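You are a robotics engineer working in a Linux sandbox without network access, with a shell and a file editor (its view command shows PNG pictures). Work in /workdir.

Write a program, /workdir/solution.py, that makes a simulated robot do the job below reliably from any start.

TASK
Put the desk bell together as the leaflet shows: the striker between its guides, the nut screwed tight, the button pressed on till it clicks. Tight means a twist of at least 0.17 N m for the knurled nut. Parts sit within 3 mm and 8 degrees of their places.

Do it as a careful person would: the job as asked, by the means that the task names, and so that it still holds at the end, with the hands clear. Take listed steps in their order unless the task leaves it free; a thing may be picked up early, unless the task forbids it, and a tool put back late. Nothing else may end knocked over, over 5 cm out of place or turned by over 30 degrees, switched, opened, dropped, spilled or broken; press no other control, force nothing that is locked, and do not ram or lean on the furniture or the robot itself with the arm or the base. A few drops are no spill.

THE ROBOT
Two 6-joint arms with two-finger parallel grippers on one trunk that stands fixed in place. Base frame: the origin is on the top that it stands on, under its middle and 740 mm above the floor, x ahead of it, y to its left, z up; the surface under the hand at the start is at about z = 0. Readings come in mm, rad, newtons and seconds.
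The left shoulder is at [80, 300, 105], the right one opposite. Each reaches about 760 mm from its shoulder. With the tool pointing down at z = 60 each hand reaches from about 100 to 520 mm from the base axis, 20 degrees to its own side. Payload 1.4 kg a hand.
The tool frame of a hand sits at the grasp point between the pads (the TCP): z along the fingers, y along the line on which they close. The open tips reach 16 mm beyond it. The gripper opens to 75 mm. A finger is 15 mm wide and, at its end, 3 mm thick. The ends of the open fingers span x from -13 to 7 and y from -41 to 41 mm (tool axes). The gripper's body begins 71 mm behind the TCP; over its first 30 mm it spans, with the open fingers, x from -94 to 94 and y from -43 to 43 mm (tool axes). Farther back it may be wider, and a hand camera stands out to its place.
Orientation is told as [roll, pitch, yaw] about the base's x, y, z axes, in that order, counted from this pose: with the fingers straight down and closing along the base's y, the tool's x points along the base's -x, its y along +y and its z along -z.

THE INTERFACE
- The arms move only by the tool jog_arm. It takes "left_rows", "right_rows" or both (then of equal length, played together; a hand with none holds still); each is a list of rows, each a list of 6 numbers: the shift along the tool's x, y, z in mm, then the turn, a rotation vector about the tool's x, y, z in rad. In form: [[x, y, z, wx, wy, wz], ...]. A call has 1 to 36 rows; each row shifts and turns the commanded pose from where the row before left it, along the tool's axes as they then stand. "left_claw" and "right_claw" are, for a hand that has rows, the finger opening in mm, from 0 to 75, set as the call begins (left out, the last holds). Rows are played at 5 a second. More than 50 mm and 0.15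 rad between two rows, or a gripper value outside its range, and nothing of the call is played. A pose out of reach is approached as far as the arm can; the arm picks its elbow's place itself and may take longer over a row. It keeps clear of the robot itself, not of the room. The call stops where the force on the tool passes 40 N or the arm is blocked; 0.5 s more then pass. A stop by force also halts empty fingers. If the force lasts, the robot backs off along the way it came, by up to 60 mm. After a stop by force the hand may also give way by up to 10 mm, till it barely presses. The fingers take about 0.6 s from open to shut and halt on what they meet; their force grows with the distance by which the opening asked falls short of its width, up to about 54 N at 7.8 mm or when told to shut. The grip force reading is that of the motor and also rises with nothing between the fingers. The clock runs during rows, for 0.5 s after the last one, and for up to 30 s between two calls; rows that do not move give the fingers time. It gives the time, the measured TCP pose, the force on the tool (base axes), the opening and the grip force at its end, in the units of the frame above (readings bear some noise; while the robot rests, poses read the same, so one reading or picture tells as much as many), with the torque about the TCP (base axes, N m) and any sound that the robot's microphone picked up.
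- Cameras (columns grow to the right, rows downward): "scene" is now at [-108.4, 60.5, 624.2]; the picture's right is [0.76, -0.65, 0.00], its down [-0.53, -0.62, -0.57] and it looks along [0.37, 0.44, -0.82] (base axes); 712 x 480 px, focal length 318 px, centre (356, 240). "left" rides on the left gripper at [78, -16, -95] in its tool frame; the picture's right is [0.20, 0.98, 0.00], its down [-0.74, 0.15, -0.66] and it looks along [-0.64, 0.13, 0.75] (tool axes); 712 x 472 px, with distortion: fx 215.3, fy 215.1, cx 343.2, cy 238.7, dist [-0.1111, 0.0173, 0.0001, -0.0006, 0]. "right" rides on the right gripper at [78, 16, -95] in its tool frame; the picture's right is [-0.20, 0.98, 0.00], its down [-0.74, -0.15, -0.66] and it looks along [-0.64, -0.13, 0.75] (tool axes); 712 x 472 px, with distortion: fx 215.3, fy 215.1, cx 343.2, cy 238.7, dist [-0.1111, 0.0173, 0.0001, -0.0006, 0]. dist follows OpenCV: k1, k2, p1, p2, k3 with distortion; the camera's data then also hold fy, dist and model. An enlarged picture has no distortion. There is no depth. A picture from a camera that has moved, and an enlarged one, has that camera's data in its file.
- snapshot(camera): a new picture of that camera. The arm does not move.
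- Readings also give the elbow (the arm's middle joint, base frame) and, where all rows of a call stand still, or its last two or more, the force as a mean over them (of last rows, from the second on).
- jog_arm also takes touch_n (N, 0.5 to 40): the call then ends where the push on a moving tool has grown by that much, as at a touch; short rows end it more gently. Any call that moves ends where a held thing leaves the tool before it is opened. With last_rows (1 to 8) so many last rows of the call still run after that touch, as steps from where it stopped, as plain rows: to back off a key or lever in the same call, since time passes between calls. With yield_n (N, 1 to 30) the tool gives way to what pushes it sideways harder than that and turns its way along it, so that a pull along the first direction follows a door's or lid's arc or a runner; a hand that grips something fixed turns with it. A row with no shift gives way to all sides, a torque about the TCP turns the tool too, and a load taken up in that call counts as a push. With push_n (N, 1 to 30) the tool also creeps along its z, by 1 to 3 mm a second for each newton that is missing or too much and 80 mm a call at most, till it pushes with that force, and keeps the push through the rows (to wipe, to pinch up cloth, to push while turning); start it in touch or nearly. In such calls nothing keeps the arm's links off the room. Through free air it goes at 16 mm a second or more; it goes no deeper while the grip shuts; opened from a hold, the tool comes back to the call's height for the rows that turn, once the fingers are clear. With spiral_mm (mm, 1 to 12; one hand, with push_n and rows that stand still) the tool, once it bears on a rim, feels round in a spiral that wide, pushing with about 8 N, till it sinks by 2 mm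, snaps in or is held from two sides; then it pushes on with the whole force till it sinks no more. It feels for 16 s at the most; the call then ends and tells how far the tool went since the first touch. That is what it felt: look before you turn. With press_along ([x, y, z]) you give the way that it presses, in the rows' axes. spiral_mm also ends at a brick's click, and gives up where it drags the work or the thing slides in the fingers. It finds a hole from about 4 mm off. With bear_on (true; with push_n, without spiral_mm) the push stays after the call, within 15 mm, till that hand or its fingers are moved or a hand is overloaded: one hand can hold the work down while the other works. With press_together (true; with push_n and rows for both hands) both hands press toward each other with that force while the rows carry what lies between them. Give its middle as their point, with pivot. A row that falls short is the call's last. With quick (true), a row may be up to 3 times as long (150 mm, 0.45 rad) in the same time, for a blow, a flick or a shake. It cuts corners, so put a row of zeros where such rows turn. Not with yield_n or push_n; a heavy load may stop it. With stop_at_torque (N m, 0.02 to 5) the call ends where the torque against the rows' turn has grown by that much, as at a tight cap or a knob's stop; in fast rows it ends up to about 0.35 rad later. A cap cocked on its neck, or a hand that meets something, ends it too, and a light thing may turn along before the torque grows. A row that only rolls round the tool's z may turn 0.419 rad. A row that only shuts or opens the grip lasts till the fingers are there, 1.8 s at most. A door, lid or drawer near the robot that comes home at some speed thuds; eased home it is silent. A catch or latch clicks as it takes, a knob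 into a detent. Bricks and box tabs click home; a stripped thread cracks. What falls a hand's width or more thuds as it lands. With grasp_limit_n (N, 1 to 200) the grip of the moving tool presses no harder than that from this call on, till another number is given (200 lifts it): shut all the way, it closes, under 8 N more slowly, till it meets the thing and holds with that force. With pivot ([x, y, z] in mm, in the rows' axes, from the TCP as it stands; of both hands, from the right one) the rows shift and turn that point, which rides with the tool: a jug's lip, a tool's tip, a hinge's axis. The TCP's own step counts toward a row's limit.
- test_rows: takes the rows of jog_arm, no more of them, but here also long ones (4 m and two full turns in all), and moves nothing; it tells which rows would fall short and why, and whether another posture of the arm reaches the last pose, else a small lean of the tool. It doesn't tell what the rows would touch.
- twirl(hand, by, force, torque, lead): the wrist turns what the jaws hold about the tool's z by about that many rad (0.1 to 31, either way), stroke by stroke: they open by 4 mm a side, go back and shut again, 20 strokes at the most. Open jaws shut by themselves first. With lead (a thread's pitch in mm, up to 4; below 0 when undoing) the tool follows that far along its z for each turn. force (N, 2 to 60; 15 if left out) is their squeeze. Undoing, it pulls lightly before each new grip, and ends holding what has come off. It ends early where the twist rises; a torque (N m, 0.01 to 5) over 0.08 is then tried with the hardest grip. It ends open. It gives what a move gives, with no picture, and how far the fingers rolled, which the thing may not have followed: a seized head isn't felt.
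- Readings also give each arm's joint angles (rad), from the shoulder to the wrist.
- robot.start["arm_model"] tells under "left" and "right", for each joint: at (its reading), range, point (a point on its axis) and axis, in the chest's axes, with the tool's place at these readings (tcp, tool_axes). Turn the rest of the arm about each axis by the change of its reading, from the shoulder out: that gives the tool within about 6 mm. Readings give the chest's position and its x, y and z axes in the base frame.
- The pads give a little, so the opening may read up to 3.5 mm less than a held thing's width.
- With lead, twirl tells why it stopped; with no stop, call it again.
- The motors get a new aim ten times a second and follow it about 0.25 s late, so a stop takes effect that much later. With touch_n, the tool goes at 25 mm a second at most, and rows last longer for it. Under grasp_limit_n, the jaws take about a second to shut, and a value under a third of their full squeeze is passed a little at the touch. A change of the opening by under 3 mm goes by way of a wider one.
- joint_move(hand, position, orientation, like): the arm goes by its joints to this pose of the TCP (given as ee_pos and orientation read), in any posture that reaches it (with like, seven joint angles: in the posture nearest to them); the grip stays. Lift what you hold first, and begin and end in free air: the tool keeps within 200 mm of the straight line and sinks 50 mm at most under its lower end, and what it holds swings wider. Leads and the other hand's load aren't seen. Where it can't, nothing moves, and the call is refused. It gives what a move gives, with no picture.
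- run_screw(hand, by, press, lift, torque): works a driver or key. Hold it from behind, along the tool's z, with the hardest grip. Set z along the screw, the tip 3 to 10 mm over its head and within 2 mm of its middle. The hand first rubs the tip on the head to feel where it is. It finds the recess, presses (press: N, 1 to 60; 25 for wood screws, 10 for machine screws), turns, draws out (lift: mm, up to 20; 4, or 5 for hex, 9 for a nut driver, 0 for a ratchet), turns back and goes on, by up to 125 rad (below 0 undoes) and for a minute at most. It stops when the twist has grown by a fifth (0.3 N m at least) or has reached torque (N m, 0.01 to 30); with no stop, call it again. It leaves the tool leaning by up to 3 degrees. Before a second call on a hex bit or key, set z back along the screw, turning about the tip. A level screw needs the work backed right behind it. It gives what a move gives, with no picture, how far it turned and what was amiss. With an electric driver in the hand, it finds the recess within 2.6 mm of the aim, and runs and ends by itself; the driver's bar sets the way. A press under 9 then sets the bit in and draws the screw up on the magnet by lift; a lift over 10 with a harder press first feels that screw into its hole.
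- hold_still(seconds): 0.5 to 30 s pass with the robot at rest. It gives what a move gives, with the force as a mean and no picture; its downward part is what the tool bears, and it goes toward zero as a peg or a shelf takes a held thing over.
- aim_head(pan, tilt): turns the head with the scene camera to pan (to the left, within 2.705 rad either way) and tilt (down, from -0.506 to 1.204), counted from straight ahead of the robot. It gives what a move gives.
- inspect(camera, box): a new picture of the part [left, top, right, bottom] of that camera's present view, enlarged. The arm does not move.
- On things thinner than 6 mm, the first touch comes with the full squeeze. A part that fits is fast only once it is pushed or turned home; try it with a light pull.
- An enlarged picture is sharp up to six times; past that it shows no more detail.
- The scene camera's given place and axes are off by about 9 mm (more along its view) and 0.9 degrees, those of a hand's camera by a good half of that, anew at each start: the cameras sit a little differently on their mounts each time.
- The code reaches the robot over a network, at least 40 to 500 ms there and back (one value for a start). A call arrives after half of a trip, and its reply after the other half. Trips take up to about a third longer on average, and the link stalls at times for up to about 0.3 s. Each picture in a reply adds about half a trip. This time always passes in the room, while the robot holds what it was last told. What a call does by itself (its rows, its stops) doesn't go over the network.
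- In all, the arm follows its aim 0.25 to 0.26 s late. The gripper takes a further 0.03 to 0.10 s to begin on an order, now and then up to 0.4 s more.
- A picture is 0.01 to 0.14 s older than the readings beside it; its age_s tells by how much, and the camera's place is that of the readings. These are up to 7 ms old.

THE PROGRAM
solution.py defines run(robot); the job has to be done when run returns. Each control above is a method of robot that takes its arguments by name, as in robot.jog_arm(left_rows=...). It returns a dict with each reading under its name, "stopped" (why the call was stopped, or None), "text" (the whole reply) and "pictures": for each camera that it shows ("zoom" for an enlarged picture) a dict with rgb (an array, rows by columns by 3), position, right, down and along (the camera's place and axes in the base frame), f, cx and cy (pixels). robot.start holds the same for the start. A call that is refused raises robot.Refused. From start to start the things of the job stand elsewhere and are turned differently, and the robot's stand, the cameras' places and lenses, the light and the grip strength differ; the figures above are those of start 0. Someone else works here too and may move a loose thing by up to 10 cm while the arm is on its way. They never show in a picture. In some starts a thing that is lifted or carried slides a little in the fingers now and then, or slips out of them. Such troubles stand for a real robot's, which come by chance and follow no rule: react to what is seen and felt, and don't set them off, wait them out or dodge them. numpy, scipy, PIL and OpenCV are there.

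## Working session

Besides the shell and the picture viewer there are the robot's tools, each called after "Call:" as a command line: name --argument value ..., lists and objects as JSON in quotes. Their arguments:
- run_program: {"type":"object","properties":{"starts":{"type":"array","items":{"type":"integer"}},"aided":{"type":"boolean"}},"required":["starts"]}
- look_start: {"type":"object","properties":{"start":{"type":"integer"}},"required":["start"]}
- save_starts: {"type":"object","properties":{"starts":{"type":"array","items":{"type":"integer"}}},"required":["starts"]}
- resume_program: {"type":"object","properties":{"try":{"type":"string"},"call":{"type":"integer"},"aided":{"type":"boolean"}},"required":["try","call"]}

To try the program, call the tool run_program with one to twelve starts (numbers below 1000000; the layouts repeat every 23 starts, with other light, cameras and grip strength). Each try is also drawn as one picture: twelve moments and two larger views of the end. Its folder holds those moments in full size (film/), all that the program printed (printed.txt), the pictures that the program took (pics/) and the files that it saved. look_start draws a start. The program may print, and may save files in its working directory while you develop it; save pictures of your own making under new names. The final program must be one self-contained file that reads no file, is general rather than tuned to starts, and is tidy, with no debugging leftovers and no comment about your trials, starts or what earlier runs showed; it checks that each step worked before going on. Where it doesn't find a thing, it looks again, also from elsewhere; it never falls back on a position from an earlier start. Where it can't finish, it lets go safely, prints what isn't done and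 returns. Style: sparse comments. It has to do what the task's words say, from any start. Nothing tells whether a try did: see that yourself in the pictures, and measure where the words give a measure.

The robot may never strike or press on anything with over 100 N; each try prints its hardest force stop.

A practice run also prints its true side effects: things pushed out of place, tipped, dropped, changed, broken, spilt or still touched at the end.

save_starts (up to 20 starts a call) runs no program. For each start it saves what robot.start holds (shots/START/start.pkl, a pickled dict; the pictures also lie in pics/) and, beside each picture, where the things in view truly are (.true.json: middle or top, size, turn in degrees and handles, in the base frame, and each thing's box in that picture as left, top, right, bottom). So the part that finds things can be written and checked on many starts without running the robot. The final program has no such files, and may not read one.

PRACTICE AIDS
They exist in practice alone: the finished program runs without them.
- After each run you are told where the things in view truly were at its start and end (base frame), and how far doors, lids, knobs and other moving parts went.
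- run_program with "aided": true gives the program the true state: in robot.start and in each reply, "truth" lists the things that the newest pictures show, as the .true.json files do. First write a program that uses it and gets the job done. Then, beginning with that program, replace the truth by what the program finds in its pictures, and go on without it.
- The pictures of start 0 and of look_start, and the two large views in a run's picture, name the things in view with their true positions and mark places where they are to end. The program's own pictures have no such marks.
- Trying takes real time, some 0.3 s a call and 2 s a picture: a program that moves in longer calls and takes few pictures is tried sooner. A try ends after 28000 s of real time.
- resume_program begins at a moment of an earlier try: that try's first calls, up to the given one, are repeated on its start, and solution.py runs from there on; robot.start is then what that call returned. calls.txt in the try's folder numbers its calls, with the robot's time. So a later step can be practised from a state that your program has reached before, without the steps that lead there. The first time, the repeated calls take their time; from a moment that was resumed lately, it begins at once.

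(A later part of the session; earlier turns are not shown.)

```bash
cd /workdir && wc -l src/* && cat mk.sh && cat src/h_job.py
```

```text
   154 src/a_kin.py
   218 src/b_vis.py
    74 src/c_parts.py
   274 src/d_body.py
   163 src/e_plan.py
   182 src/f_eye.py
   114 src/g_scout.py
   408 src/h_job.py
     7 src/t1.py
    16 src/t10.py
    19 src/t11.py
    24 src/t12.py
    48 src/t2.py
    53 src/t3.py
    24 src/t4.py
    23 src/t5.py
    46 src/t6.py
    26 src/t7.py
    31 src/t8.py
    10 src/t9.py
    67 src/z_dev.py
  1981 total
cd /workdir/src; cat [a-h]_*.py z_dev.py > ../solution.py
if [ -n "$2" ]; then echo "CP = '$(cat ../runs/$2/cp_$3.txt)'" >> ../solution.py; grep "checkpoint $3" ../runs/$2/printed.txt; fi
cat $1 >> ../solution.py; python -c "import ast;ast.parse(open('../solution.py').read())"


CIRCUIT = ((125, 0, 0.2), (95, 0.9, 0), (90, 1.7, 0), (100, 1.3, 0.4), (90, 0, -0.15), (95, -1.0, 0.35), (88, -1.6, 0))
GLANCES = [(95, yaw, lean) for lean in (0.1, -0.2, 0.4, -0.5) for yaw in (0, 1.3, -1.3)]


class Job(Scout):
    def attempt(self, step, *args):
        try:
            step(*args)
        except Again as why:
            self.why = why
            self.note('AGAIN', None, None, why)
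            self.back_off()
            return False
        return True

    def persist(self, step, *args):
        if not any(self.attempt(step, *args) for _ in range(8)):
            raise Failed(self.why)

    def back_off(self):
        arm = self.arm
        if self.held and arm.width < self.grip.width - 4:
            self.note('lost', None, None, self.held.name, arm.width, arm.tool[:3, 3])
            self.grip = None
        if arm.adrift:
            arm.rest()
        low = apply(arm.tool, [TIP, *self.load()])[:, 2].min()
        links = self.room.raised(arm.tool, min(85 - low, 45))
        if low < 80 and links is not None:
            arm.follow(arm.swing(arm.links, links, 60))

    def move(self, T, speed=50, free=True):
        if not self.arm.line(T, speed, free=free) and np.linalg.norm((self.arm.tool - T)[:3, 3]) > 5:
            raise Again('the arm was stopped')

    def confirm(self, part, doubt, view=None):
        """Sights a part; the step is begun anew where it has been moved."""
        was = self.places[part]
        if not (self.sight(part, doubt, view) or self.sight(part, doubt + 15)):
            self.places.pop(part)
            raise Again(f'the {part.name} is not where it was')
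        if np.linalg.norm((self.places[part] - was)[:2, 3]) > doubt + 8:
            raise Again(f'the {part.name} has moved')

    def visit(self, part, vantages):
        """Looks at a part from the first of these vantages that the arm can take."""
        self.locate(part)
        self.spread(min(75, 2 * part.radius + 16))
        poses = (self.vantage(part, *vantage) for vantage in vantages)
        T = next((T for T in poses if T is not None), None)
        if T is None:
            raise Again(f'the hand can not get over the {part.name}')
        self.travel(T)
        self.gauged = self.gauged or self.gauge_fingers()
        self.confirm(part, 35 if part in self.unsure else 10)

    def calibrate(self):
        """Learns the arm's errors from the foot, seen from several sides."""
        seen = sum(self.attempt(self.visit, FOOT, [vantage]) for vantage in CIRCUIT)
        for vantage in CIRCUIT:
            seen += seen < 5 and self.attempt(self.visit, FOOT, [vantage])
        self.note('body', None, None, seen, self.body.x[:27] * 1000)
        if seen < 3 or not self.gauged:
            raise Failed('the hand could not be measured against the foot')

    def meeting(self, part):
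        """The height on the bell at which a part first meets it."""
        return PLUNGER.seat + PLUNGER.height if part is BUTTON else POST_TOP

    def bell_stance(self, grip):
        part = grip.part
        rise = self.meeting(part) + 12 - part.entry - part.seat
        return grip.fits and self.room.stance(self.on_bell(part.seat), grip.level, rise, part is not STRIKER, 1.4, [FOOT, part])

    def table_stance(self, W, grip):
        on_bell = np.linalg.norm((W - self.places[FOOT])[:2, 3]) < 10
        return self.room.stance(W, grip, 28, grip.part is not STRIKER, skip=[grip.part, FOOT] if on_bell else [grip.part])

    def choose(self, options, then):
        """The best grip and tool pose on a standing part among those that also have the stance that `then` gives."""
        best = None
        for grip in options:
            if best and grip.cost > best[0]:
                break
            W = self.places[grip.part]
            put = self.room.stances(W, grip, 28, grip.part is not STRIKER) and then(grip)
            take = put and self.table_stance(W, grip)
            if take and (not best or grip.cost + take[0] + put[0] < best[0]):
                best = grip.cost + take[0] + put[0], grip, take[1]
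        return best and best[1:]

    def free_spots(self, part):
        """Clear places within the patch of table that things have stood on, those best for the arm first."""
        stood = {**{other: W[:3, 3] for other, W in self.places.items()}, **self.taken}
        patch = cv2.convexHull(np.float32([np.zeros(2), self.chain.base] + [p[:2] for p in stood.values()]))
        spots = np.array([np.r_[self.chain.base + r * np.array([np.cos(a), np.sin(a)]), 0]
                          for r in range(150, 430, 20) for a in np.arange(-1.5, 1.3, 0.08)])
        gaps = [self.room.to_leaflet(spots) - 40]
        gaps += [np.linalg.norm((spots - W[:3, 3])[:, :2], axis=1) - other.radius for other, W in self.places.items() if other is not part]
        if WASHER in stood and PLUNGER in stood:
            gaps.append(to_segment(spots, stood[WASHER], stood[PLUNGER]) - 40)
        found = [(abs(self.chain.polar(p)[0] - 270) + 3 * max(80 - gap, 0), p) for p, gap in zip(spots, np.min(gaps, 0))
                 if gap > 30 + part.radius and cv2.pointPolygonTest(patch, (p[0], p[1]), False) > 0]
        return [p for _, p in sorted(found, key=lambda c: c[0])]

    def halts(self, part):
        """Poses on the table from which a part could be taken to the bell."""
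        wanted = list(itertools.islice(filter(self.bell_stance, grips(part)), 4))
        for spot in self.free_spots(part)[:30:5]:
            options = []
            for yaw in np.arange(18) * PI / 9 if part is STRIKER else [0]:
                S = upright(spot, yaw)
                options += [(g.cost + stance[0], yaw) for g in wanted for stance in [self.table_stance(S, g)] if stance]
            for yaw in dict.fromkeys(yaw for _, yaw in sorted(options)):
                yield upright(spot, yaw)

    def ferry(self, part):
        """Moves a part that no grip can take straight to the bell."""
        options = [g for g in grips(part) if self.room.stances(self.places[part], g, 28, part is not STRIKER)]
        for S in self.halts(part) if options else ():
            plan = self.choose(options, lambda g: self.table_stance(S, g.level))
            if plan:
                self.pick(part, *plan)
                self.set_down(S)
                return True

    def set_down(self, S):
        part, stance = self.held, self.table_stance(S, self.grip)
        if not stance:
            raise Again(f'the {part.name} can not be set down there')
        S = stance[1] @ self.hold
        self.travel(backed(S @ inv(self.hold), S, 25))
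        self.check_hold()
        self.move(backed(S @ inv(self.hold), S, 4), 30)
        self.arm.sink(self.hold[:3, 3], apply(self.arm.tool, [TIP, *self.load()])[:, 2].min() + 1.5)
        W = self.arm.tool @ self.hold
        self.let_go()
        self.places[part] = upright(W[:3, 3] * [1, 1, 0], yaw_of(W))
        self.move(backed(self.arm.tool, S, part.height + 12))

    def reach_round(self, grip):
        """Lowers the open fingers round a standing part until they are lined up with it."""
        arm, part, point = self.arm, grip.part, apply(grip.pose, grip.point)
        for rise in (min(part.height - grip.point[2] + 10, 22), -0.3):
            self.move(backed(self.places[part] @ inv(grip.pose), self.places[part], rise))
            self.confirm(part, 3)
        for _ in range(3):
            miss = apply(self.places[part], grip.point) - apply(arm.tool, point)
            across = arm.tool[:3, 1] @ (miss * [1, 1, 0])
            self.note('miss', None, None, miss, across)
            if not -(0.8 if grip.thin else 1.5) < miss[2] < 3.5:
                arm.sink(point, -miss[2] + 0.5 * np.sign(-miss[2]))
            elif abs(across) > 1.2 or np.linalg.norm(miss[:2]) > 2.5:
                arm.centre(point, apply(arm.tool, point) + miss * [1, 1, 0], 0.8)
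            else:
                break
            self.confirm(part, 3)

    def pick(self, part, grip, T):
        arm = self.arm
        self.note('grip', None, None, part.name, grip.tilt, grip.width, grip.level is not grip, self.chain.rough(T))
        W = self.places[part] = T @ grip.pose
        self.spread(grip.opening)
        self.travel(backed(T, W, 28))
        self.confirm(part, 6)
        self.reach_round(grip)
        self.note('before', None, None, (inv(grip.pose) @ inv(arm.tool) @ self.places[part])[:3, 3])
        arm.grip(0, 6, grasp_limit_n=part.squeeze)
        self.note('shut', None, None, arm.width, arm.reply['left_gripper_force'])
        if abs(arm.width + 1 - grip.width) > 3:
            arm.grip(grip.opening)
            raise Again(f'the fingers missed the {part.name}')
        self.taken.setdefault(part, self.places[part][:3, 3])
        grip.pose, grip.level = inv(arm.tool) @ self.places.pop(part), grip
        self.grip, self.looks, self.clear, self.body.thing = grip, 0, 0.0, None
        self.look_in_hand()
        self.move(backed(arm.tool, W, 26), 40)
        self.check_hold()

    def check_hold(self, view=None):
        if self.arm.width < self.grip.width - 4 or not self.look_in_hand(view):
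            raise Again(f'the {self.held.name} is not held as it was')

    def let_go(self):
        self.arm.grip(self.grip.width + 10, 2)
        self.grip = None

    def look_at_work(self, doubt=2):
        """Gives the held part's pose in the bell's frame."""
        view = self.frame(FOOT, doubt)
        self.check_hold(view)
        self.confirm(FOOT, doubt, view)
        return inv(self.places[FOOT]) @ self.arm.tool @ self.hold

    def over(self, height, turn):
        return self.on_bell(height, turn) @ inv(self.hold)

    def thread(self, part, turn):
        """Lines the held part up with the post and lowers it until it has entered."""
        arm, meet = self.arm, self.meeting(part) - part.entry
        for _ in range(4):
            self.move(self.over(meet + 5, turn), 25)
            for _ in range(5):
                self.look_at_work()
                point, target = apply(self.hold, UP * part.entry), apply(self.places[FOOT], UP * self.meeting(part))
                miss = arm.aside(point, target)
                self.note('aside', None, None, miss, 'gap', (apply(arm.tool, point) - target)[2], 'lean', np.degrees((arm.tool @ self.hold)[:2, 2]))
                if np.linalg.norm(miss) < 0.55 or lean_of(arm.tool @ self.hold) > 0.1:
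                    break
                arm.centre(point, target, 0.35, self.over(meet, turn)[:3, :3] if part is STRIKER else None)
                self.note('centred', None, None, arm.aside(point, target))
            if np.linalg.norm(miss) >= 0.55:
                continue
            arm.sink(point, (apply(arm.tool, point) - target)[2] + (9 if part is PLUNGER else 6))
            self.body.touched(0.3)
            P = self.look_at_work()
            self.note('entered', None, None, apply(P, UP * part.entry) - UP * self.meeting(part), arm.reply['left_wrist_force'])
            if apply(P, UP * part.entry)[2] < self.meeting(part) - (4.5 if part is PLUNGER else 2.2) or part is BUTTON:
                return
            if part is PLUNGER:
                eye = apply(inv(self.places[FOOT]), arm.camera[:3, 3])
                deeper = np.clip((eye[2] - POST_TOP + 0.3) / (eye[2] - P[2, 3]), 0.96, 1.04)
                self.grip.pose = self.body.mount @ at_depths(inv(self.body.mount) @ self.hold, np.zeros(3), [deeper])[0]
        raise Again(f'the {part.name} did not go on')

    def put_on(self, part):
        arm = self.arm
        stance = self.bell_stance(self.grip)
        if not stance:
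            for S in self.halts(part) if part is not PLUNGER else ():
                if self.table_stance(S, self.grip):
                    self.set_down(S)
                    break
            raise Again(f'the {part.name} has to be gripped anew')
        turn = yaw_of(inv(self.places[FOOT]) @ stance[1] @ self.hold)
        self.travel(self.over(max(self.meeting(part) - part.entry, POST_TOP) + 11, turn))
        self.look_at_work(8)
        arm.clicked = False
        self.thread(part, turn)
        if part is BUTTON:
            self.press()
        elif part is not NUT:
            if part is STRIKER:
                self.move(self.over(part.seat + 10, turn), 30, False)
                P = self.look_at_work()
                self.note('yaw', None, None, np.degrees(yaw_of(P)), apply(P, [[0, 0, 0], HAMMER]))
            tips = apply(inv(self.hold), TIP)[2]
            self.move(self.over(max(part.seat - 0.5, POST_TOP + 2 - tips if part is PLUNGER else 0), turn), 30, False)
        self.body.touched(0.5)
        P = self.look_at_work()
        self.note('seated', None, None, P[:3, 3], part.seat, arm.reply['left_wrist_force'])
        if P[2, 3] > part.seat + 11 or np.linalg.norm(apply(P, UP * part.entry)[:2]) > 5:
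            raise Again(f'the {part.name} did not go down')
        self.let_go()
        self.built[part] = part.seat + 5 * (part is NUT)
        self.move(shifted(arm.tool, UP * max(10, self.meeting(part) + 8 - apply(arm.tool, TIP)[2])))

    def seat_of(self, part):
        """Height and turn of a part on the bell, or None."""
        view = self.frame(FOOT, 3)
        self.confirm(FOOT, 3, view)
        return self.look_on_bell(part, view, self.built[part] + np.array([-2, 0, 2, 4, 6]))

    def check_seat(self, part):
        """Makes sure that a part is home; one that isn't is entered as waiting again."""
        seen = FOOT in self.places and self.seat_of(part)
        for vantage in CIRCUIT:
            if seen and self.home(part, *seen):
                return
            if self.attempt(self.visit, FOOT, [vantage]):
                before, seen = seen, self.seat_of(part)
                if before and seen and not self.home(part, *seen):
                    break
        del self.built[part]
        if seen:
            self.places[part] = self.on_bell(*seen)
        raise Again(f'the {part.name} does not sit right')

    def home(self, part, height, turn):
        return abs(height - self.built[part]) < (5 if part is NUT else 2.5) and (part is not STRIKER or abs(turn) < 0.14)

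    def press(self):
        arm = self.arm
        point, start = apply(self.places[FOOT], UP * BUTTON.seat), arm.links
        for force in (6, 11, 16, 20):
            if arm.clicked:
                break
            arm.play(arm.bearing([start] * 3, point, [force - 2.5, force]))
            self.note('press', None, None, force, arm.reply['left_wrist_force'], (inv(self.places[FOOT]) @ arm.tool @ self.hold)[:3, 3], arm.clicked)
        arm.relax()
        if not arm.clicked:
            raise Again('the button did not click')

    def sweep(self):
        """The grip on the nut and the turns about the post that give the hand its longest stroke."""
        arm, axis, best = self.arm, apply(self.places[FOOT], UP * NUT.seat), (-np.inf, None)
        turns = self.chain.polar(axis)[1] + PI - yaw_of(self.places[FOOT]) + np.arange(15, -16, -1) * 0.2
        for grip in sorted((Grip(NUT, tilt) for tilt in TILTS), key=lambda grip: grip.cost):
            path = {turn: self.chain.rough(self.on_bell(NUT.seat + 1, turn) @ inv(grip.pose)) for turn in turns}
            free = [t for t, q in path.items() if arm.slack(q) > 0.03 and q[2] > 0.55 and self.room.gap(q, 38, [FOOT]) > 0]
            if len(free) > 2 and len(free) - 6 * grip.cost > best[0]:
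                aims = arm.bearing([path[t] for t in free[:1] + free], axis, 24)
                free = [t for t, aim in zip(free, aims) if self.room.clearance(aim + self.body.x[:6], 38) > 5]
                for run in (list(run) for ok, run in itertools.groupby(turns, lambda t: t in free) if ok):
                    if len(run) > 2 and len(run) - 6 * grip.cost > best[0]:
                        best = len(run) - 6 * grip.cost, (grip, run[0], run[-1])
        if not best[1]:
            raise Failed('the nut is out of reach')
        return best[1]

    def arc(self, T, angles):
        return [self.chain.solve(self.on_bell(0, a) @ inv(self.places[FOOT]) @ T) for a in angles]

    def stroke(self, grip, level, angle):
        """Grips the nut and turns it, bearing on it so that the foot stays put. True once the twist is high."""
        arm, grasp, axis = self.arm, grip.pose[:3, 3], apply(self.places[FOOT], UP * level)
        miss = axis - apply(arm.tool, grasp)
        if abs(miss[2]) > 1.5:
            arm.sink(grasp, -miss[2])
        arm.centre(grasp, np.r_[axis[:2], apply(arm.tool, grasp)[2]], 0.6)
        self.note('regrip', None, None, miss, axis - apply(arm.tool, grasp))
        if abs(arm.grip(0, 5, grasp_limit_n=200) + 1 - grip.width) > 3:
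            arm.grip(38)
            raise Again('the fingers missed the nut')
        path = self.arc(arm.tool, np.r_[0, 0, np.arange(0, -angle - 0.01, -0.1)])
        aims = arm.bearing(path, axis, np.r_[10, np.full(len(path) - 2, 18)])
        twists, rows, done, tight = [0], 2, True, False
        while aims and done and not tight:
            done, aims = arm.play(aims[:rows]), aims[rows:]
            twists.append(arm.reply['left_ft_torque'][2])
            tight = twists[-1] > 0.42 or min(twists[-3:]) > 0.32
            rows = 1 if twists[-1] > 0.19 else 3 if self.built[NUT] < NUT.seat + 1.5 else 9
        self.note('twists', None, None, twists, arm.reply['left_wrist_force'], arm.width)
        arm.relax()
        arm.grip(38, 2)
        self.body.touched(0.7)
        return tight

    def screw(self):
        arm, level = self.arm, NUT.seat + 1
        self.locate(FOOT)
        self.spread(38)
        grip, first, last = self.sweep()
        self.note('sweep', None, None, grip.tilt, first - last)
        self.travel(self.on_bell(level + 22, first) @ inv(grip.pose))
        self.confirm(FOOT, 8)
        self.move(self.on_bell(level + 1, first) @ inv(grip.pose), 30)
        for _ in range(int(50 / (first - last)) + 1):
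            seen = self.seat_of(NUT)
            self.built[NUT] = seen[0] if seen else self.built[NUT]
            if self.stroke(grip, level, first - last):
                break
            self.built[NUT] = max(NUT.seat - 0.5, self.built[NUT] - 0.2 * (first - last))
            self.confirm(FOOT, 4)
            turn = yaw_of(inv(self.places[FOOT]) @ arm.tool @ grip.pose)
            back = first - last + wrap(last - turn)
            ease = 0.5 - 0.5 * np.cos(np.linspace(0, PI, int(back / 0.09) + 4))
            arm.follow(self.arc(self.on_bell(level, turn) @ inv(grip.pose), back * ease[1:]))
        else:
            raise Failed('the nut does not get tight')
        self.built[NUT] = NUT.seat - 0.5
        self.move(shifted(arm.tool, UP * 20))
        seen = self.seat_of(NUT)
        if not seen or seen[0] > NUT.seat + 2.5:
            raise Again('the nut is not down')
        self.tight = True

    def take(self, part):
        self.locate(part)
        if part in self.unsure:
            self.visit(part, GLANCES)
        self.spread(min(75, 2 * part.radius + 16))
        plan = self.choose(grips(part), self.bell_stance)
        if plan:
            return self.pick(part, *plan)
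        if not self.ferry(part):
            raise Failed(f'the {part.name} is out of reach')
        raise Again(f'the {part.name} has to be gripped anew')

    def fit(self, part):
        if FOOT not in self.places or FOOT in self.unsure:
            self.visit(FOOT, GLANCES)
        if part not in self.built:
            if not self.held:
                self.take(part)
            self.put_on(part)
        self.check_seat(part)
        self.done.append(part)

    def work(self):
        if not self.gauged:
            self.persist(self.search_with_head)
            self.calibrate()
            self.attempt(self.search_with_hand, ORDER)
        for part in ORDER[len(self.done):]:
            self.mark('before' + part.name)
            self.persist(self.fit, part)
            if part is NUT:
                self.persist(self.screw)

    def leave(self):
        """Sets down what the hand still holds and takes the hand clear."""
        if self.held:
            any(self.attempt(self.set_down, upright(spot, yaw_of(self.arm.tool @ self.hold))) for spot in self.free_spots(self.held)[:40:8])
        if not self.held:
            self.attempt(self.travel, self.station(self.chain.polar(self.arm.tool[:3, 3])[1], 230))
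```

```bash
cd /workdir && cat src/e_plan.py
```

```text
PAD = np.array([(6.4, 15.8), (-5.5, 15.6), (-29.4, -15), (6.7, -15)])
HULL = np.array([(x, y, z) for x in (-94, -60, -25, 10) for y in (-45, 0, 45) for z in (-71, -101, -140)]
                + [(x, y, z) for x in (45, 72, 98) for y in (-38, 6) for z in (-74, -120)], float)
FINGER_BALLS = ((0, 0, 6, 12), (2, 10, -37, 13), (-34, 4, -24, 15), (-2, 17, -66, 16), (-59, -6, -72, 42))
CAMERA_BALLS = ((81, -21, -72, 10), (87, -17, -104, 19))
TILTS = (0, 0.12, 0.25, 0.38, 0.5, 0.62, 0.72, -0.15, -0.3, -0.42, -0.55, -0.7)


def in_hand(tilt, tips):
    """The pose, in the tool's frame, of an upright thing with the lowest fingertip that high on it.
    Its x points to the camera's side, to which the hand leans by tilt."""
    up, out = np.array([-np.sin(tilt), 0, -np.cos(tilt)]), np.array([np.cos(tilt), 0, -np.sin(tilt)])
    h, o = PAD @ up[::2], PAD @ out[::2]
    h, low = h - h.min() - 3, h.min()
    cuts = [o[i] + (o[i - 1] - o[i]) * h[i] / (h[i] - h[i - 1]) for i in range(4) if h[i] * h[i - 1] < 0]
    return pose(np.c_[out, np.cross(up, out), up], out * np.mean(cuts) + up * (low - tips))


class Grip:
    """A way to hold a part: its pose in the tool's frame, its width there, and whether it can go on the bell so."""

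    def __init__(self, part, tilt, turn=0.0, hammer=False, roll=0.0):
        self.part, self.tilt, self.width = part, tilt, 2 * (5.5 if hammer else part.radius)
        self.opening = min(75, self.width + 16)
        tips = max(7.2 if hammer else part.tips, abs(roll) * self.opening / 2 - part.rest)
        self.point = HAMMER * hammer + UP * (tips + 3)
        self.pose = in_hand(tilt, tips) @ turned(upright(yaw=turn) @ upright(-HAMMER * hammer), [roll, 0, 0], UP * (tips + 3))
        self.level = Grip(part, tilt, turn, hammer) if roll else self
        self.thin = part is STRIKER and not hammer
        self.cost = 3 * abs(tilt) + 0.5 * abs(np.sin(turn)) + 0.3 * hammer + 15 * abs(roll)
        self.fits = -18 * np.cos(turn) - 36 * max(tilt, 0) > 13.2 if hammer else True


def grips(part):
    """All ways to hold a part, the best first."""
    ways = list(itertools.product(TILTS, (0, -0.2, 0.2) if part in (STRIKER, SPACER, NUT, BUTTON) else (0,)))
    if part is STRIKER:
        found = [Grip(part, t, a) for t in TILTS for a in (0, -0.2, 0.2, -0.4, 0.4) if t < 0.4 or abs(a) < 0.3]
        found += [Grip(part, t, PI) for t in TILTS if t > -0.2]
        found += [Grip(part, t, PI + a, True, roll) for t, roll in ways for a in np.arange(-10, 10) * 0.31]
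    else:
        found = [Grip(part, t, roll=roll) for t, roll in ways]
    return sorted(found, key=lambda grip: grip.cost)


def to_segment(P, a, b):
    s = np.clip((P - a) @ (b - a) / ((b - a) @ (b - a)), 0, 1)
    return np.linalg.norm(P - a - np.outer(s, b - a), axis=1)


def backed(T, W, rise):
    """A tool pose drawn back from a thing at W: along the fingers from the table, straight up from a peg or the bell."""
    return shifted(T, rise * (T[:3, 2] / T[2, 2] if W[2, 3] < 4 else UP))


class Room:
    """What stands where, and the ways for the hand between it."""

    def __init__(self, arm):
        self.arm, self.chain = arm, arm.chain
        self.places, self.leaflet = {}, None

    def to_leaflet(self, P):
        if self.leaflet is None:
            return np.full(len(P), 1e3)
        x, y, z = apply(inv(self.leaflet), P).T
        return np.max([abs(x) - 210, z * 0.5 - y * 0.866 - 84, y - 97, z - 265], 0)

    def clearance(self, links, opening):
        """About how far, in mm, the hand is from where the robot would hold it off its own body."""
        T, _, joints = self.chain.frames(links - self.arm.body.x[:6])
        balls = np.r_[[(x, s * (opening / 2 + y), z, r) for s in (-1, 1) for x, y, z, r in FINGER_BALLS], CAMERA_BALLS]
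        P, base = apply(T, balls[:, :3]), np.r_[self.chain.base, 44]
        gaps = [to_segment(P, base - [0, 71, 0], base + [0, 71, 0]) - 39, np.linalg.norm(P - joints[1], axis=1) - 44,
                to_segment(P, joints[1], joints[2]) - 27]
        return (gaps - balls[:, 3]).min()

    def gap(self, links, opening, skip=(), load=()):
        """The least room, in mm, round the hand and what it carries."""
        T, _, joints = self.chain.frames(links)
        tips = [(x, s * (opening / 2 + y), z) for s in (-1, 1) for x, y, z in
                ((6, 2, 16), (-6, 2, 16), (7, 6, -5), (-22, 6, -5), (7, 14, -30), (-20, 14, -30), (-42, 8, -30), (7, 18, -52), (-58, 10, -52))]
        hull = apply(T, HULL)
        P = np.r_[hull, apply(T, [*tips, *load])]
        base = np.r_[self.chain.base, 0]
        gaps = [hull[:, 2] - 8, self.to_leaflet(P) - 15, self.to_leaflet(joints[2:]) - 60,
                to_segment(np.r_[P, joints[3:]], np.zeros(3), np.array([-165.0, 0, 600])) - 55,
                to_segment(P, base, base + 100 * UP) - 34, to_segment(P, joints[1], joints[2]) - 22,
                (abs(P - base) - [36, 100, 6]).max(1)]
        for part, W in self.places.items():
            if part not in skip:
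                d = np.linalg.norm(P[:, :2] - W[:2, 3], axis=1)
                for radius, top in {FOOT: ((42, 13), (29, 45), (12, 78)), STRIKER: ((24, 15),)}.get(part, ((part.radius, part.height),)):
                    gaps.append(np.maximum(d - radius, P[:, 2] - W[2, 3] - top) - 5)
        return min(g.min() for g in gaps)

    def stances(self, W, grip, rise, turning, side=0.0):
        """Tool poses for a grip on a thing at W from which it can rise that far, as (cost, pose, clearance), the best first."""
        found, back = [], inv(grip.pose)
        for a in np.arange(-16, 16) * PI / 16 if turning else [0]:
            T = W @ upright(yaw=a) @ back
            links = self.chain.rough(T)
            if self.arm.slack(links) > 0:
                high = self.chain.rough(backed(T, W, rise))
                slack = min(self.arm.slack(links), self.arm.slack(high))
                clearance = slack > 0 and min(self.clearance(q, grip.opening) for q in (links, high))
                if slack > 0 and clearance > -3:
                    cost = 0.4 * abs(abs(links[5]) - side) + 8 * max(0.12 - slack, 0) + 1.5 * max(0.75 - links[2], 0)
                    found.append((cost + 0.25 * max(16 - clearance, 0), T, clearance))
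        return sorted(found, key=lambda c: c[0])

    def stance(self, W, grip, rise, turning, side=0.0, skip=()):
        best = None
        for cost, T, clearance in self.stances(W, grip, rise, turning, side):
            if best and cost > best[0]:
                break
            path = [self.chain.rough(backed(T, W, z * rise)) for z in (1, 0.5, 0, 0.5, 1)]
            gap = min(self.gap(q, grip.opening, skip) for q in path[:3:2])
            cost += 0.05 * max(20 - gap, 0)
            if gap > 0 and (not best or cost < best[0]) and (clearance > 12 or self.arm.allows(path)):
                best = cost, T
        return best

    def free(self, links, skip=(), load=()):
        return self.gap(links, self.arm.width, skip, load) > 12 and self.clearance(links, self.arm.width) > 15

    def raised(self, T, rise, out=0):
        """True joint angles for the pose lifted, leaning outward as far as the arm needs."""
        away, tip = self.chain.outward(T[:3, 3]), apply(T, TIP)
        shift = rise * UP + away * out * (self.chain.polar(tip)[0] < 220)
        for lean in np.arange(0, 1.0, 0.08):
            links = self.chain.rough(shifted(turned(T, np.cross(away, UP) * lean, tip), shift))
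            if self.arm.slack(links) > -0.02:
                return links

    def way(self, B, load):
        """A path from here to the tool pose B: up, across and down."""
        def room(path):
            return np.min([(self.gap(q, arm.width, load=load), self.clearance(q, arm.width)) for q in path], 0)

        arm, best = self.arm, (14, None)
        A, a, b = arm.tool, arm.links, self.chain.solve(B)
        low = [apply(T, [TIP, *load])[:, 2].min() for T in (A, B)]
        wanted = np.minimum(room([a, b]) - 1, [6, 14])
        for height, out, inward in itertools.product((80, 110, 150, 200), (0, 40, 80), (0, 1)):
            high = [self.raised(T, max(height - z, 0), out) if z < height - 3 or out else q for T, z, q in zip((A, B), low, (a, b))]
            if any(q is None for q in high):
                continue
            if inward:
                high = [high[0], drawn_in(high[0]), drawn_in(high[1]), high[1]]
            across = np.concatenate([np.linspace(p, q, 2 + int(abs(q - p).max() / 0.07)) for p, q in zip(high, high[1:])])
            dip = min(apply(self.chain.fk(q), [TIP, *load])[:, 2].min() for q in across)
            legs = [p + (q - p) * s for p, q in ((a, high[0]), (b, high[-1])) for s in (0.33, 0.67)]
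            short = max(*(wanted - room(across)), *(wanted - room(legs) - [6, 0]), 72 - dip)
            if short < best[0]:
                best = short, [a, *high, b]
            if short <= 0:
                break
        if not best[1]:
            raise Again('no clear way for the arm')
        return [q for p, r in zip(best[1], best[1][1:]) if abs(r - p).max() > 0.003 for q in arm.swing(p, r)] or [b]
```

```bash
cd /workdir && cat src/d_body.py
```

```text
class Body:
    """Where the hand and its camera truly are: a Kalman filter, fed with sightings of the thing at hand.

    State: each joint's offset, sag under weight, play and passing error; the camera's turn about the fingertips;
    the place of the thing."""

    SLOP = np.array([1.0, 1.2, 1.2, 2.0, 2.0, 2.0]) / 1000

    def __init__(self, chain, mount):
        self.chain, self.seat, self.thing, self.last, self.sightings = chain, mount, None, chain.q0, 0
        self.x = np.r_[np.zeros(6), np.array([0, 0.7, 2, 7, 8, 0]) / 1000, 0.42, 0.03, 0.1, 0.08, 0.08, 0.03, np.zeros(12)]
        self.P = np.diag(np.r_[np.array([10, 20, 25, 35, 35, 35, 0, 1, 1, 3, 3, 0]) / 1000, 0.12, np.full(5, 0.05),
                               self.SLOP, np.full(3, 0.005), np.ones(3)] ** 2)

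    @property
    def play(self):
        return self.x[12:18]

    @property
    def mount(self):
        R = rot(self.x[24:27])
        return pose(R, TIP - R @ TIP) @ self.seat

    def offset(self, q):
        return self.x[:6] + self.x[6:12] * self.chain.weight(q) + self.x[18:24]

    def links(self, q, aim):
        return q + self.offset(q) - self.play * np.clip(aim - q, -0.05, 0.05)

    def moved(self, q):
        keep = np.ones(30)
        keep[18:24] = np.exp(-abs(q - self.last) / 0.15 - abs(q - self.last).max() / 0.4)
        self.x, self.P, self.last = self.x * keep, self.P * np.outer(keep, keep), q
        self.P[18:24, 18:24] += np.diag((1 - keep[18:24] ** 2) * self.SLOP ** 2)

    def expect(self, thing, p, across, height):
        self.thing, self.x[27:] = thing, p
        self.P[27:], self.P[:, 27:] = 0, 0
        self.P[27:, 27:] = np.diag([across, across, height]) ** 2

    def touched(self, by):
        self.P[27:29, 27:29] += np.eye(2) * by ** 2

    def learn(self, q, aim, point, lift, depth, axis=None):
        """Takes in a point (camera frame) seen lift mm above the thing's foot, and perhaps the upright's direction.
        Returns False, and changes nothing, where that is too unlike what is known."""
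        x0, loads = self.x.copy(), np.r_[np.ones(6), self.chain.weight(q), -np.clip(aim - q, -0.05, 0.05), np.ones(6)]
        n = 3 if axis is None else 5
        for _ in range(3):
            T, axes, points = self.chain.frames(self.links(q, aim))
            C = T @ self.mount
            W, a = apply(C, point), C[:3, :3] @ (UP if axis is None else axis)
            axes = np.r_[axes, T[:3, :3].T]
            J = np.r_[np.cross(axes, W - np.r_[points, [apply(T, TIP)] * 3]).T, np.cross(axes, a).T[:2]]
            H = np.c_[np.tile(J[:, :6], 4) * loads, J[:, 6:], -np.eye(5, 3)][:n]
            sight = np.r_[W - C[:3, 3], 0, 0] * depth
            R = (np.diag([0.12, 0.12, 0.12, 0.005, 0.005]) ** 2 + np.outer(sight, sight))[:n, :n]
            r = np.r_[self.x[27:] + UP * lift - W, -a[:2]][:n] + H @ (self.x - x0)
            S = np.linalg.inv(H @ self.P @ H.T + R)
            K = self.P @ H.T @ S
            self.x = x0 + K @ r
        self.surprise = r @ S @ r
        if self.surprise > 30:
            self.x = x0
            return False
        self.P = self.P - K @ H @ self.P
        self.P, self.sightings = (self.P + self.P.T) / 2, self.sightings + 1
        return True


class Arm:
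    """Moves the left arm by true joint angles, leading each joint by its friction."""

    STIFF = np.array([65, 65, 70, 10, 10, 10]) * 1000

    def __init__(self, robot):
        self.robot, self.chain = robot, Chain(robot.start)
        self.lens = robot.start['pictures']['left']
        self.body = Body(self.chain, inv(read_pose(robot.start)) @ camera_pose(self.lens))
        self.q, self.clicked = self.chain.q0, False
        self.take(robot.start)
        self.aim, self.adrift = self.q.copy(), False
        self.extra, self.stick = np.zeros((2, 3, 6))

    def take(self, reply):
        self.reply, self.width = reply, reply['left_grip_width']
        self.q = np.array(reply['left_joint angles'])[[0, 1, 3, 4, 5, 6]]
        self.body.moved(self.q)
        return self.listen(reply)

    def listen(self, reply):
        self.clicked |= bool(re.search('snap|click', reply.get('heard') or ''))
        return reply

    @property
    def links(self):
        return self.body.links(self.q, self.aim)

    @property
    def tool(self):
        return self.chain.fk(self.links)

    @property
    def camera(self):
        return self.tool @ self.body.mount

    def slack(self, links):
        if links is None:
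            return -1.0
        q = links - self.body.x[:6]
        return min((q - self.chain.lo).min(), (self.chain.hi - q).min()) - 0.045

    def friction(self, q, way):
        load = abs(self.chain.weight(q))
        band = (np.array([9, 10, 8, 18.5, 19, 16]) + np.array([0, 2, 2, 9, 7, 0]) * load) / 1000
        return np.array([2, -3, -3, 0, 1, 1]) / 1000 + way * band + self.extra[way.astype(int), range(6)]

    def aims(self, path):
        """The motors' aims for a path of true angles; a joint that has nowhere to go is left slack."""
        held, way, out = self.links, np.zeros(6), []
        for links in path:
            d = links - held
            go = (abs(d) > 0.002) | (d * way > 0)
            way, held = np.sign(d) * go, np.where(go, links, held)
            out.append(held - self.body.offset(held) + (1 + self.body.play) * self.friction(held, way))
        return out, way

    def rows(self, aims):
        rows, last, T = [], self.aim, self.chain.fk(self.aim)
        for aim in aims:
            D = inv(T) @ self.chain.fk(aim)
            n = int(max(np.linalg.norm(D[:3, 3]) / 46, np.linalg.norm(rotvec(D[:3, :3])) / 0.14)) + 1
            for q in np.linspace(last, aim, n + 1)[1:]:
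                D, T = inv(T), self.chain.fk(q)
                D = D @ T
                rows.append((q, np.r_[D[:3, 3], rotvec(D[:3, :3])].tolist()))
            last = aim
        return rows

    def play(self, aims, **options):
        rows = self.rows(aims)
        for i in range(0, len(rows), 36):
            reply = self.take(self.robot.jog_arm(left_rows=[row for _, row in rows[i:i + 36]], **options))
            self.aim = rows[i:i + 36][-1][0]
            if reply['stopped'] or 'out of reach' in reply['text']:
                self.aim = self.q
                self.rest()
                return False
        return True

    def rest(self):
        """Commands the pose that the arm has. Rows are relative, and the robot shifts the command where they fall short."""
        q, T = self.q, self.chain.fk(self.q)
        try:
            self.take(self.robot.joint_move(hand='left', position=T[:3, 3].tolist(), like=np.insert(q, 2, 0).tolist(),
                                            orientation=Rot.from_matrix(T[:3, :3] @ DOWN).as_euler('xyz').tolist()))
            self.aim, self.adrift = q, False
        except self.robot.Refused:
            self.adrift = True

    def allows(self, path):
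        """Whether the robot would take the hand along a path near its own body."""
        lead_in = [drawn_in(q) for q in np.linspace(self.links, path[0], 5)]
        poses = [self.chain.fk(q) for q in [self.aim, *lead_in, *self.aims(path)[0]]]
        rows = [np.r_[D[:3, 3], rotvec(D[:3, :3])].tolist() for D in (inv(A) @ B for A, B in zip(poses, poses[1:]))]
        try:
            short = self.listen(self.robot.test_rows(left_rows=rows)).get('left hand would fall short', '')
        except self.robot.Refused:
            return False
        return all(int(row) <= len(lead_in) for row in re.findall(r'\d+', short.split('(')[0]))

    def follow(self, path, free=True, **options):
        aims, way = self.aims(path)
        before = self.q
        done = self.play(aims, **options)
        if done and free:
            miss = self.aim - self.q - self.friction(self.q, way)
            told = ((self.q - before) * way > 0.012) & (abs(miss) < 0.015)
            self.extra[way.astype(int), range(6)] += 0.25 * miss * told
            self.rest()
        return done

    def bearing(self, path, point, forces):
        """The aims for a path, from its first pose on, along which the tool presses down at a point."""
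        aims = []
        for a, b, force in zip(path, path[1:], np.broadcast_to(forces, len(path) - 1)):
            lead = self.friction(b, np.sign(b - a) * (abs(b - a) > 0.0007))
            aims.append(b - self.body.offset(b) + lead - force * self.chain.jacobian(b, point)[2] / self.STIFF)
        return aims

    def relax(self):
        if self.play([self.aim + (self.q - self.aim) * s for s in (0.4, 0.8, 1)]):
            self.rest()

    def steps(self, A, B, speed):
        far = max(np.linalg.norm(B[:3, 3] - A[:3, 3]), 330 * np.linalg.norm(rotvec(A[:3, :3].T @ B[:3, :3])))
        n = max(3, int(np.ceil(5 * far / speed)))
        return 0.5 - 0.5 * np.cos(PI * np.arange(1, n + 1) / n)

    def straight(self, T, speed=50, start=None):
        A = self.tool if start is None else start
        turn = rotvec(A[:3, :3].T @ T[:3, :3])
        return [self.chain.solve(pose(A[:3, :3] @ rot(turn * s), A[:3, 3] + (T[:3, 3] - A[:3, 3]) * s))
                for s in self.steps(A, T, speed)]

    def swing(self, a, b, speed=150):
        return [a + (b - a) * s for s in self.steps(self.chain.fk(a), self.chain.fk(b), speed)]

    def line(self, T, speed=50, **options):
        return self.follow(self.straight(T, speed), **options)

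    def grip(self, opening, rows=3, **options):
        self.play([self.aim] * rows, left_claw=float(np.clip(opening, 0, 75)), **options)
        return self.width

    def sink(self, point, depth):
        """Lowers a point of the tool by the shoulder alone, which keeps the other joints from jerking."""
        links = self.links
        turn = -depth / self.chain.jacobian(links, apply(self.tool, point))[2, 1]
        return self.follow([links + np.eye(6)[1] * turn * s for s in (0.3, 0.7, 1)], free=False)

    def aside(self, point, target):
        """How far a point of the tool would pass from the target if it sank to it."""
        X = apply(self.tool, point)
        way = self.chain.jacobian(self.links, (X + target) / 2)[:3, 1]
        return (target - X - way * (target - X)[2] / way[2])[:2]

    def nudge(self, step):
        """Tugs joints a little way against their friction, then leaves all of them slack."""
        before, way = self.q, np.sign(step).astype(int)
        tug = before + step + self.friction(before, way) + self.stick[way, range(6)]
        self.play([tug] * 3 + [before + step + self.friction(before, 0 * way)])
        short = np.clip(before + step - self.q, -0.005, 0.005)
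        self.stick[way, range(6)] = np.clip(self.stick[way, range(6)] + 0.5 * short * abs(way), -0.015, 0.015)

    def centre(self, point, target, within, R=None):
        """Brings a point of the tool over the target with the wrist; given R, it turns the tool to that heading too."""
        start = self.q
        for _ in range(10):
            miss = np.r_[self.aside(point, target), 0 if R is None else rotvec(R @ self.tool[:3, :3].T)[2]]
            if np.linalg.norm(miss[:2]) < within and abs(miss[2]) < 0.02:
                return True
            J = self.chain.jacobian(self.links, apply(self.tool, point))
            J[:2] -= np.outer(J[:2, 1] / J[2, 1], J[2])
            step, n = np.zeros(6), 2 + (abs(miss[2]) >= 0.02)
            step[3:3 + n] = np.clip(np.linalg.lstsq(J[[0, 1, 5][:n], 3:3 + n], miss[:n], rcond=None)[0], -0.06, 0.06)
            if self.slack(self.links + step) < -0.03 or (abs(self.q - start)[:5] > [0.03, 0.03, 0.03, 0.07, 0.07]).any():
                break
            self.nudge(step * (abs(step) > within / 400))
        self.rest()
        return False

    def picture(self, points, camera='left', lens=None):
        """An enlarged picture that holds these points (camera frame)."""
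        lens = lens or self.lens
        size, pixels = np.array(lens['rgb'].shape[1::-1]), through(lens, points)
        lo, hi = np.clip(pixels.min(0), 0, size), np.clip(pixels.max(0), 0, size)
        half = size / 2 * np.clip(((hi - lo) / size).max(), 1 / 6, 1)
        mid = np.clip((lo + hi) / 2, half, size - half)
        box = [int(round(x)) for x in np.r_[mid - half, mid + half]]
        return View(self.listen(self.robot.inspect(camera=camera, box=box))['pictures']['zoom'])


def drawn_in(links):
    return np.r_[links[0], -0.3, 1.75, 1.4, PI / 2, links[5]]


def through(lens, points):
    """Pixels of points (camera frame) in a camera's whole picture."""
    x = points[:, :2] / np.maximum(points[:, 2:], 0.3 * np.linalg.norm(points, axis=1, keepdims=True))
    rr, (k1, k2) = np.minimum((x * x).sum(1, keepdims=True), 3), lens.get('dist', (0, 0))[:2]
    return [lens['cx'], lens['cy']] + lens['f'] * x * (1 + k1 * rr + k2 * rr * rr)
```

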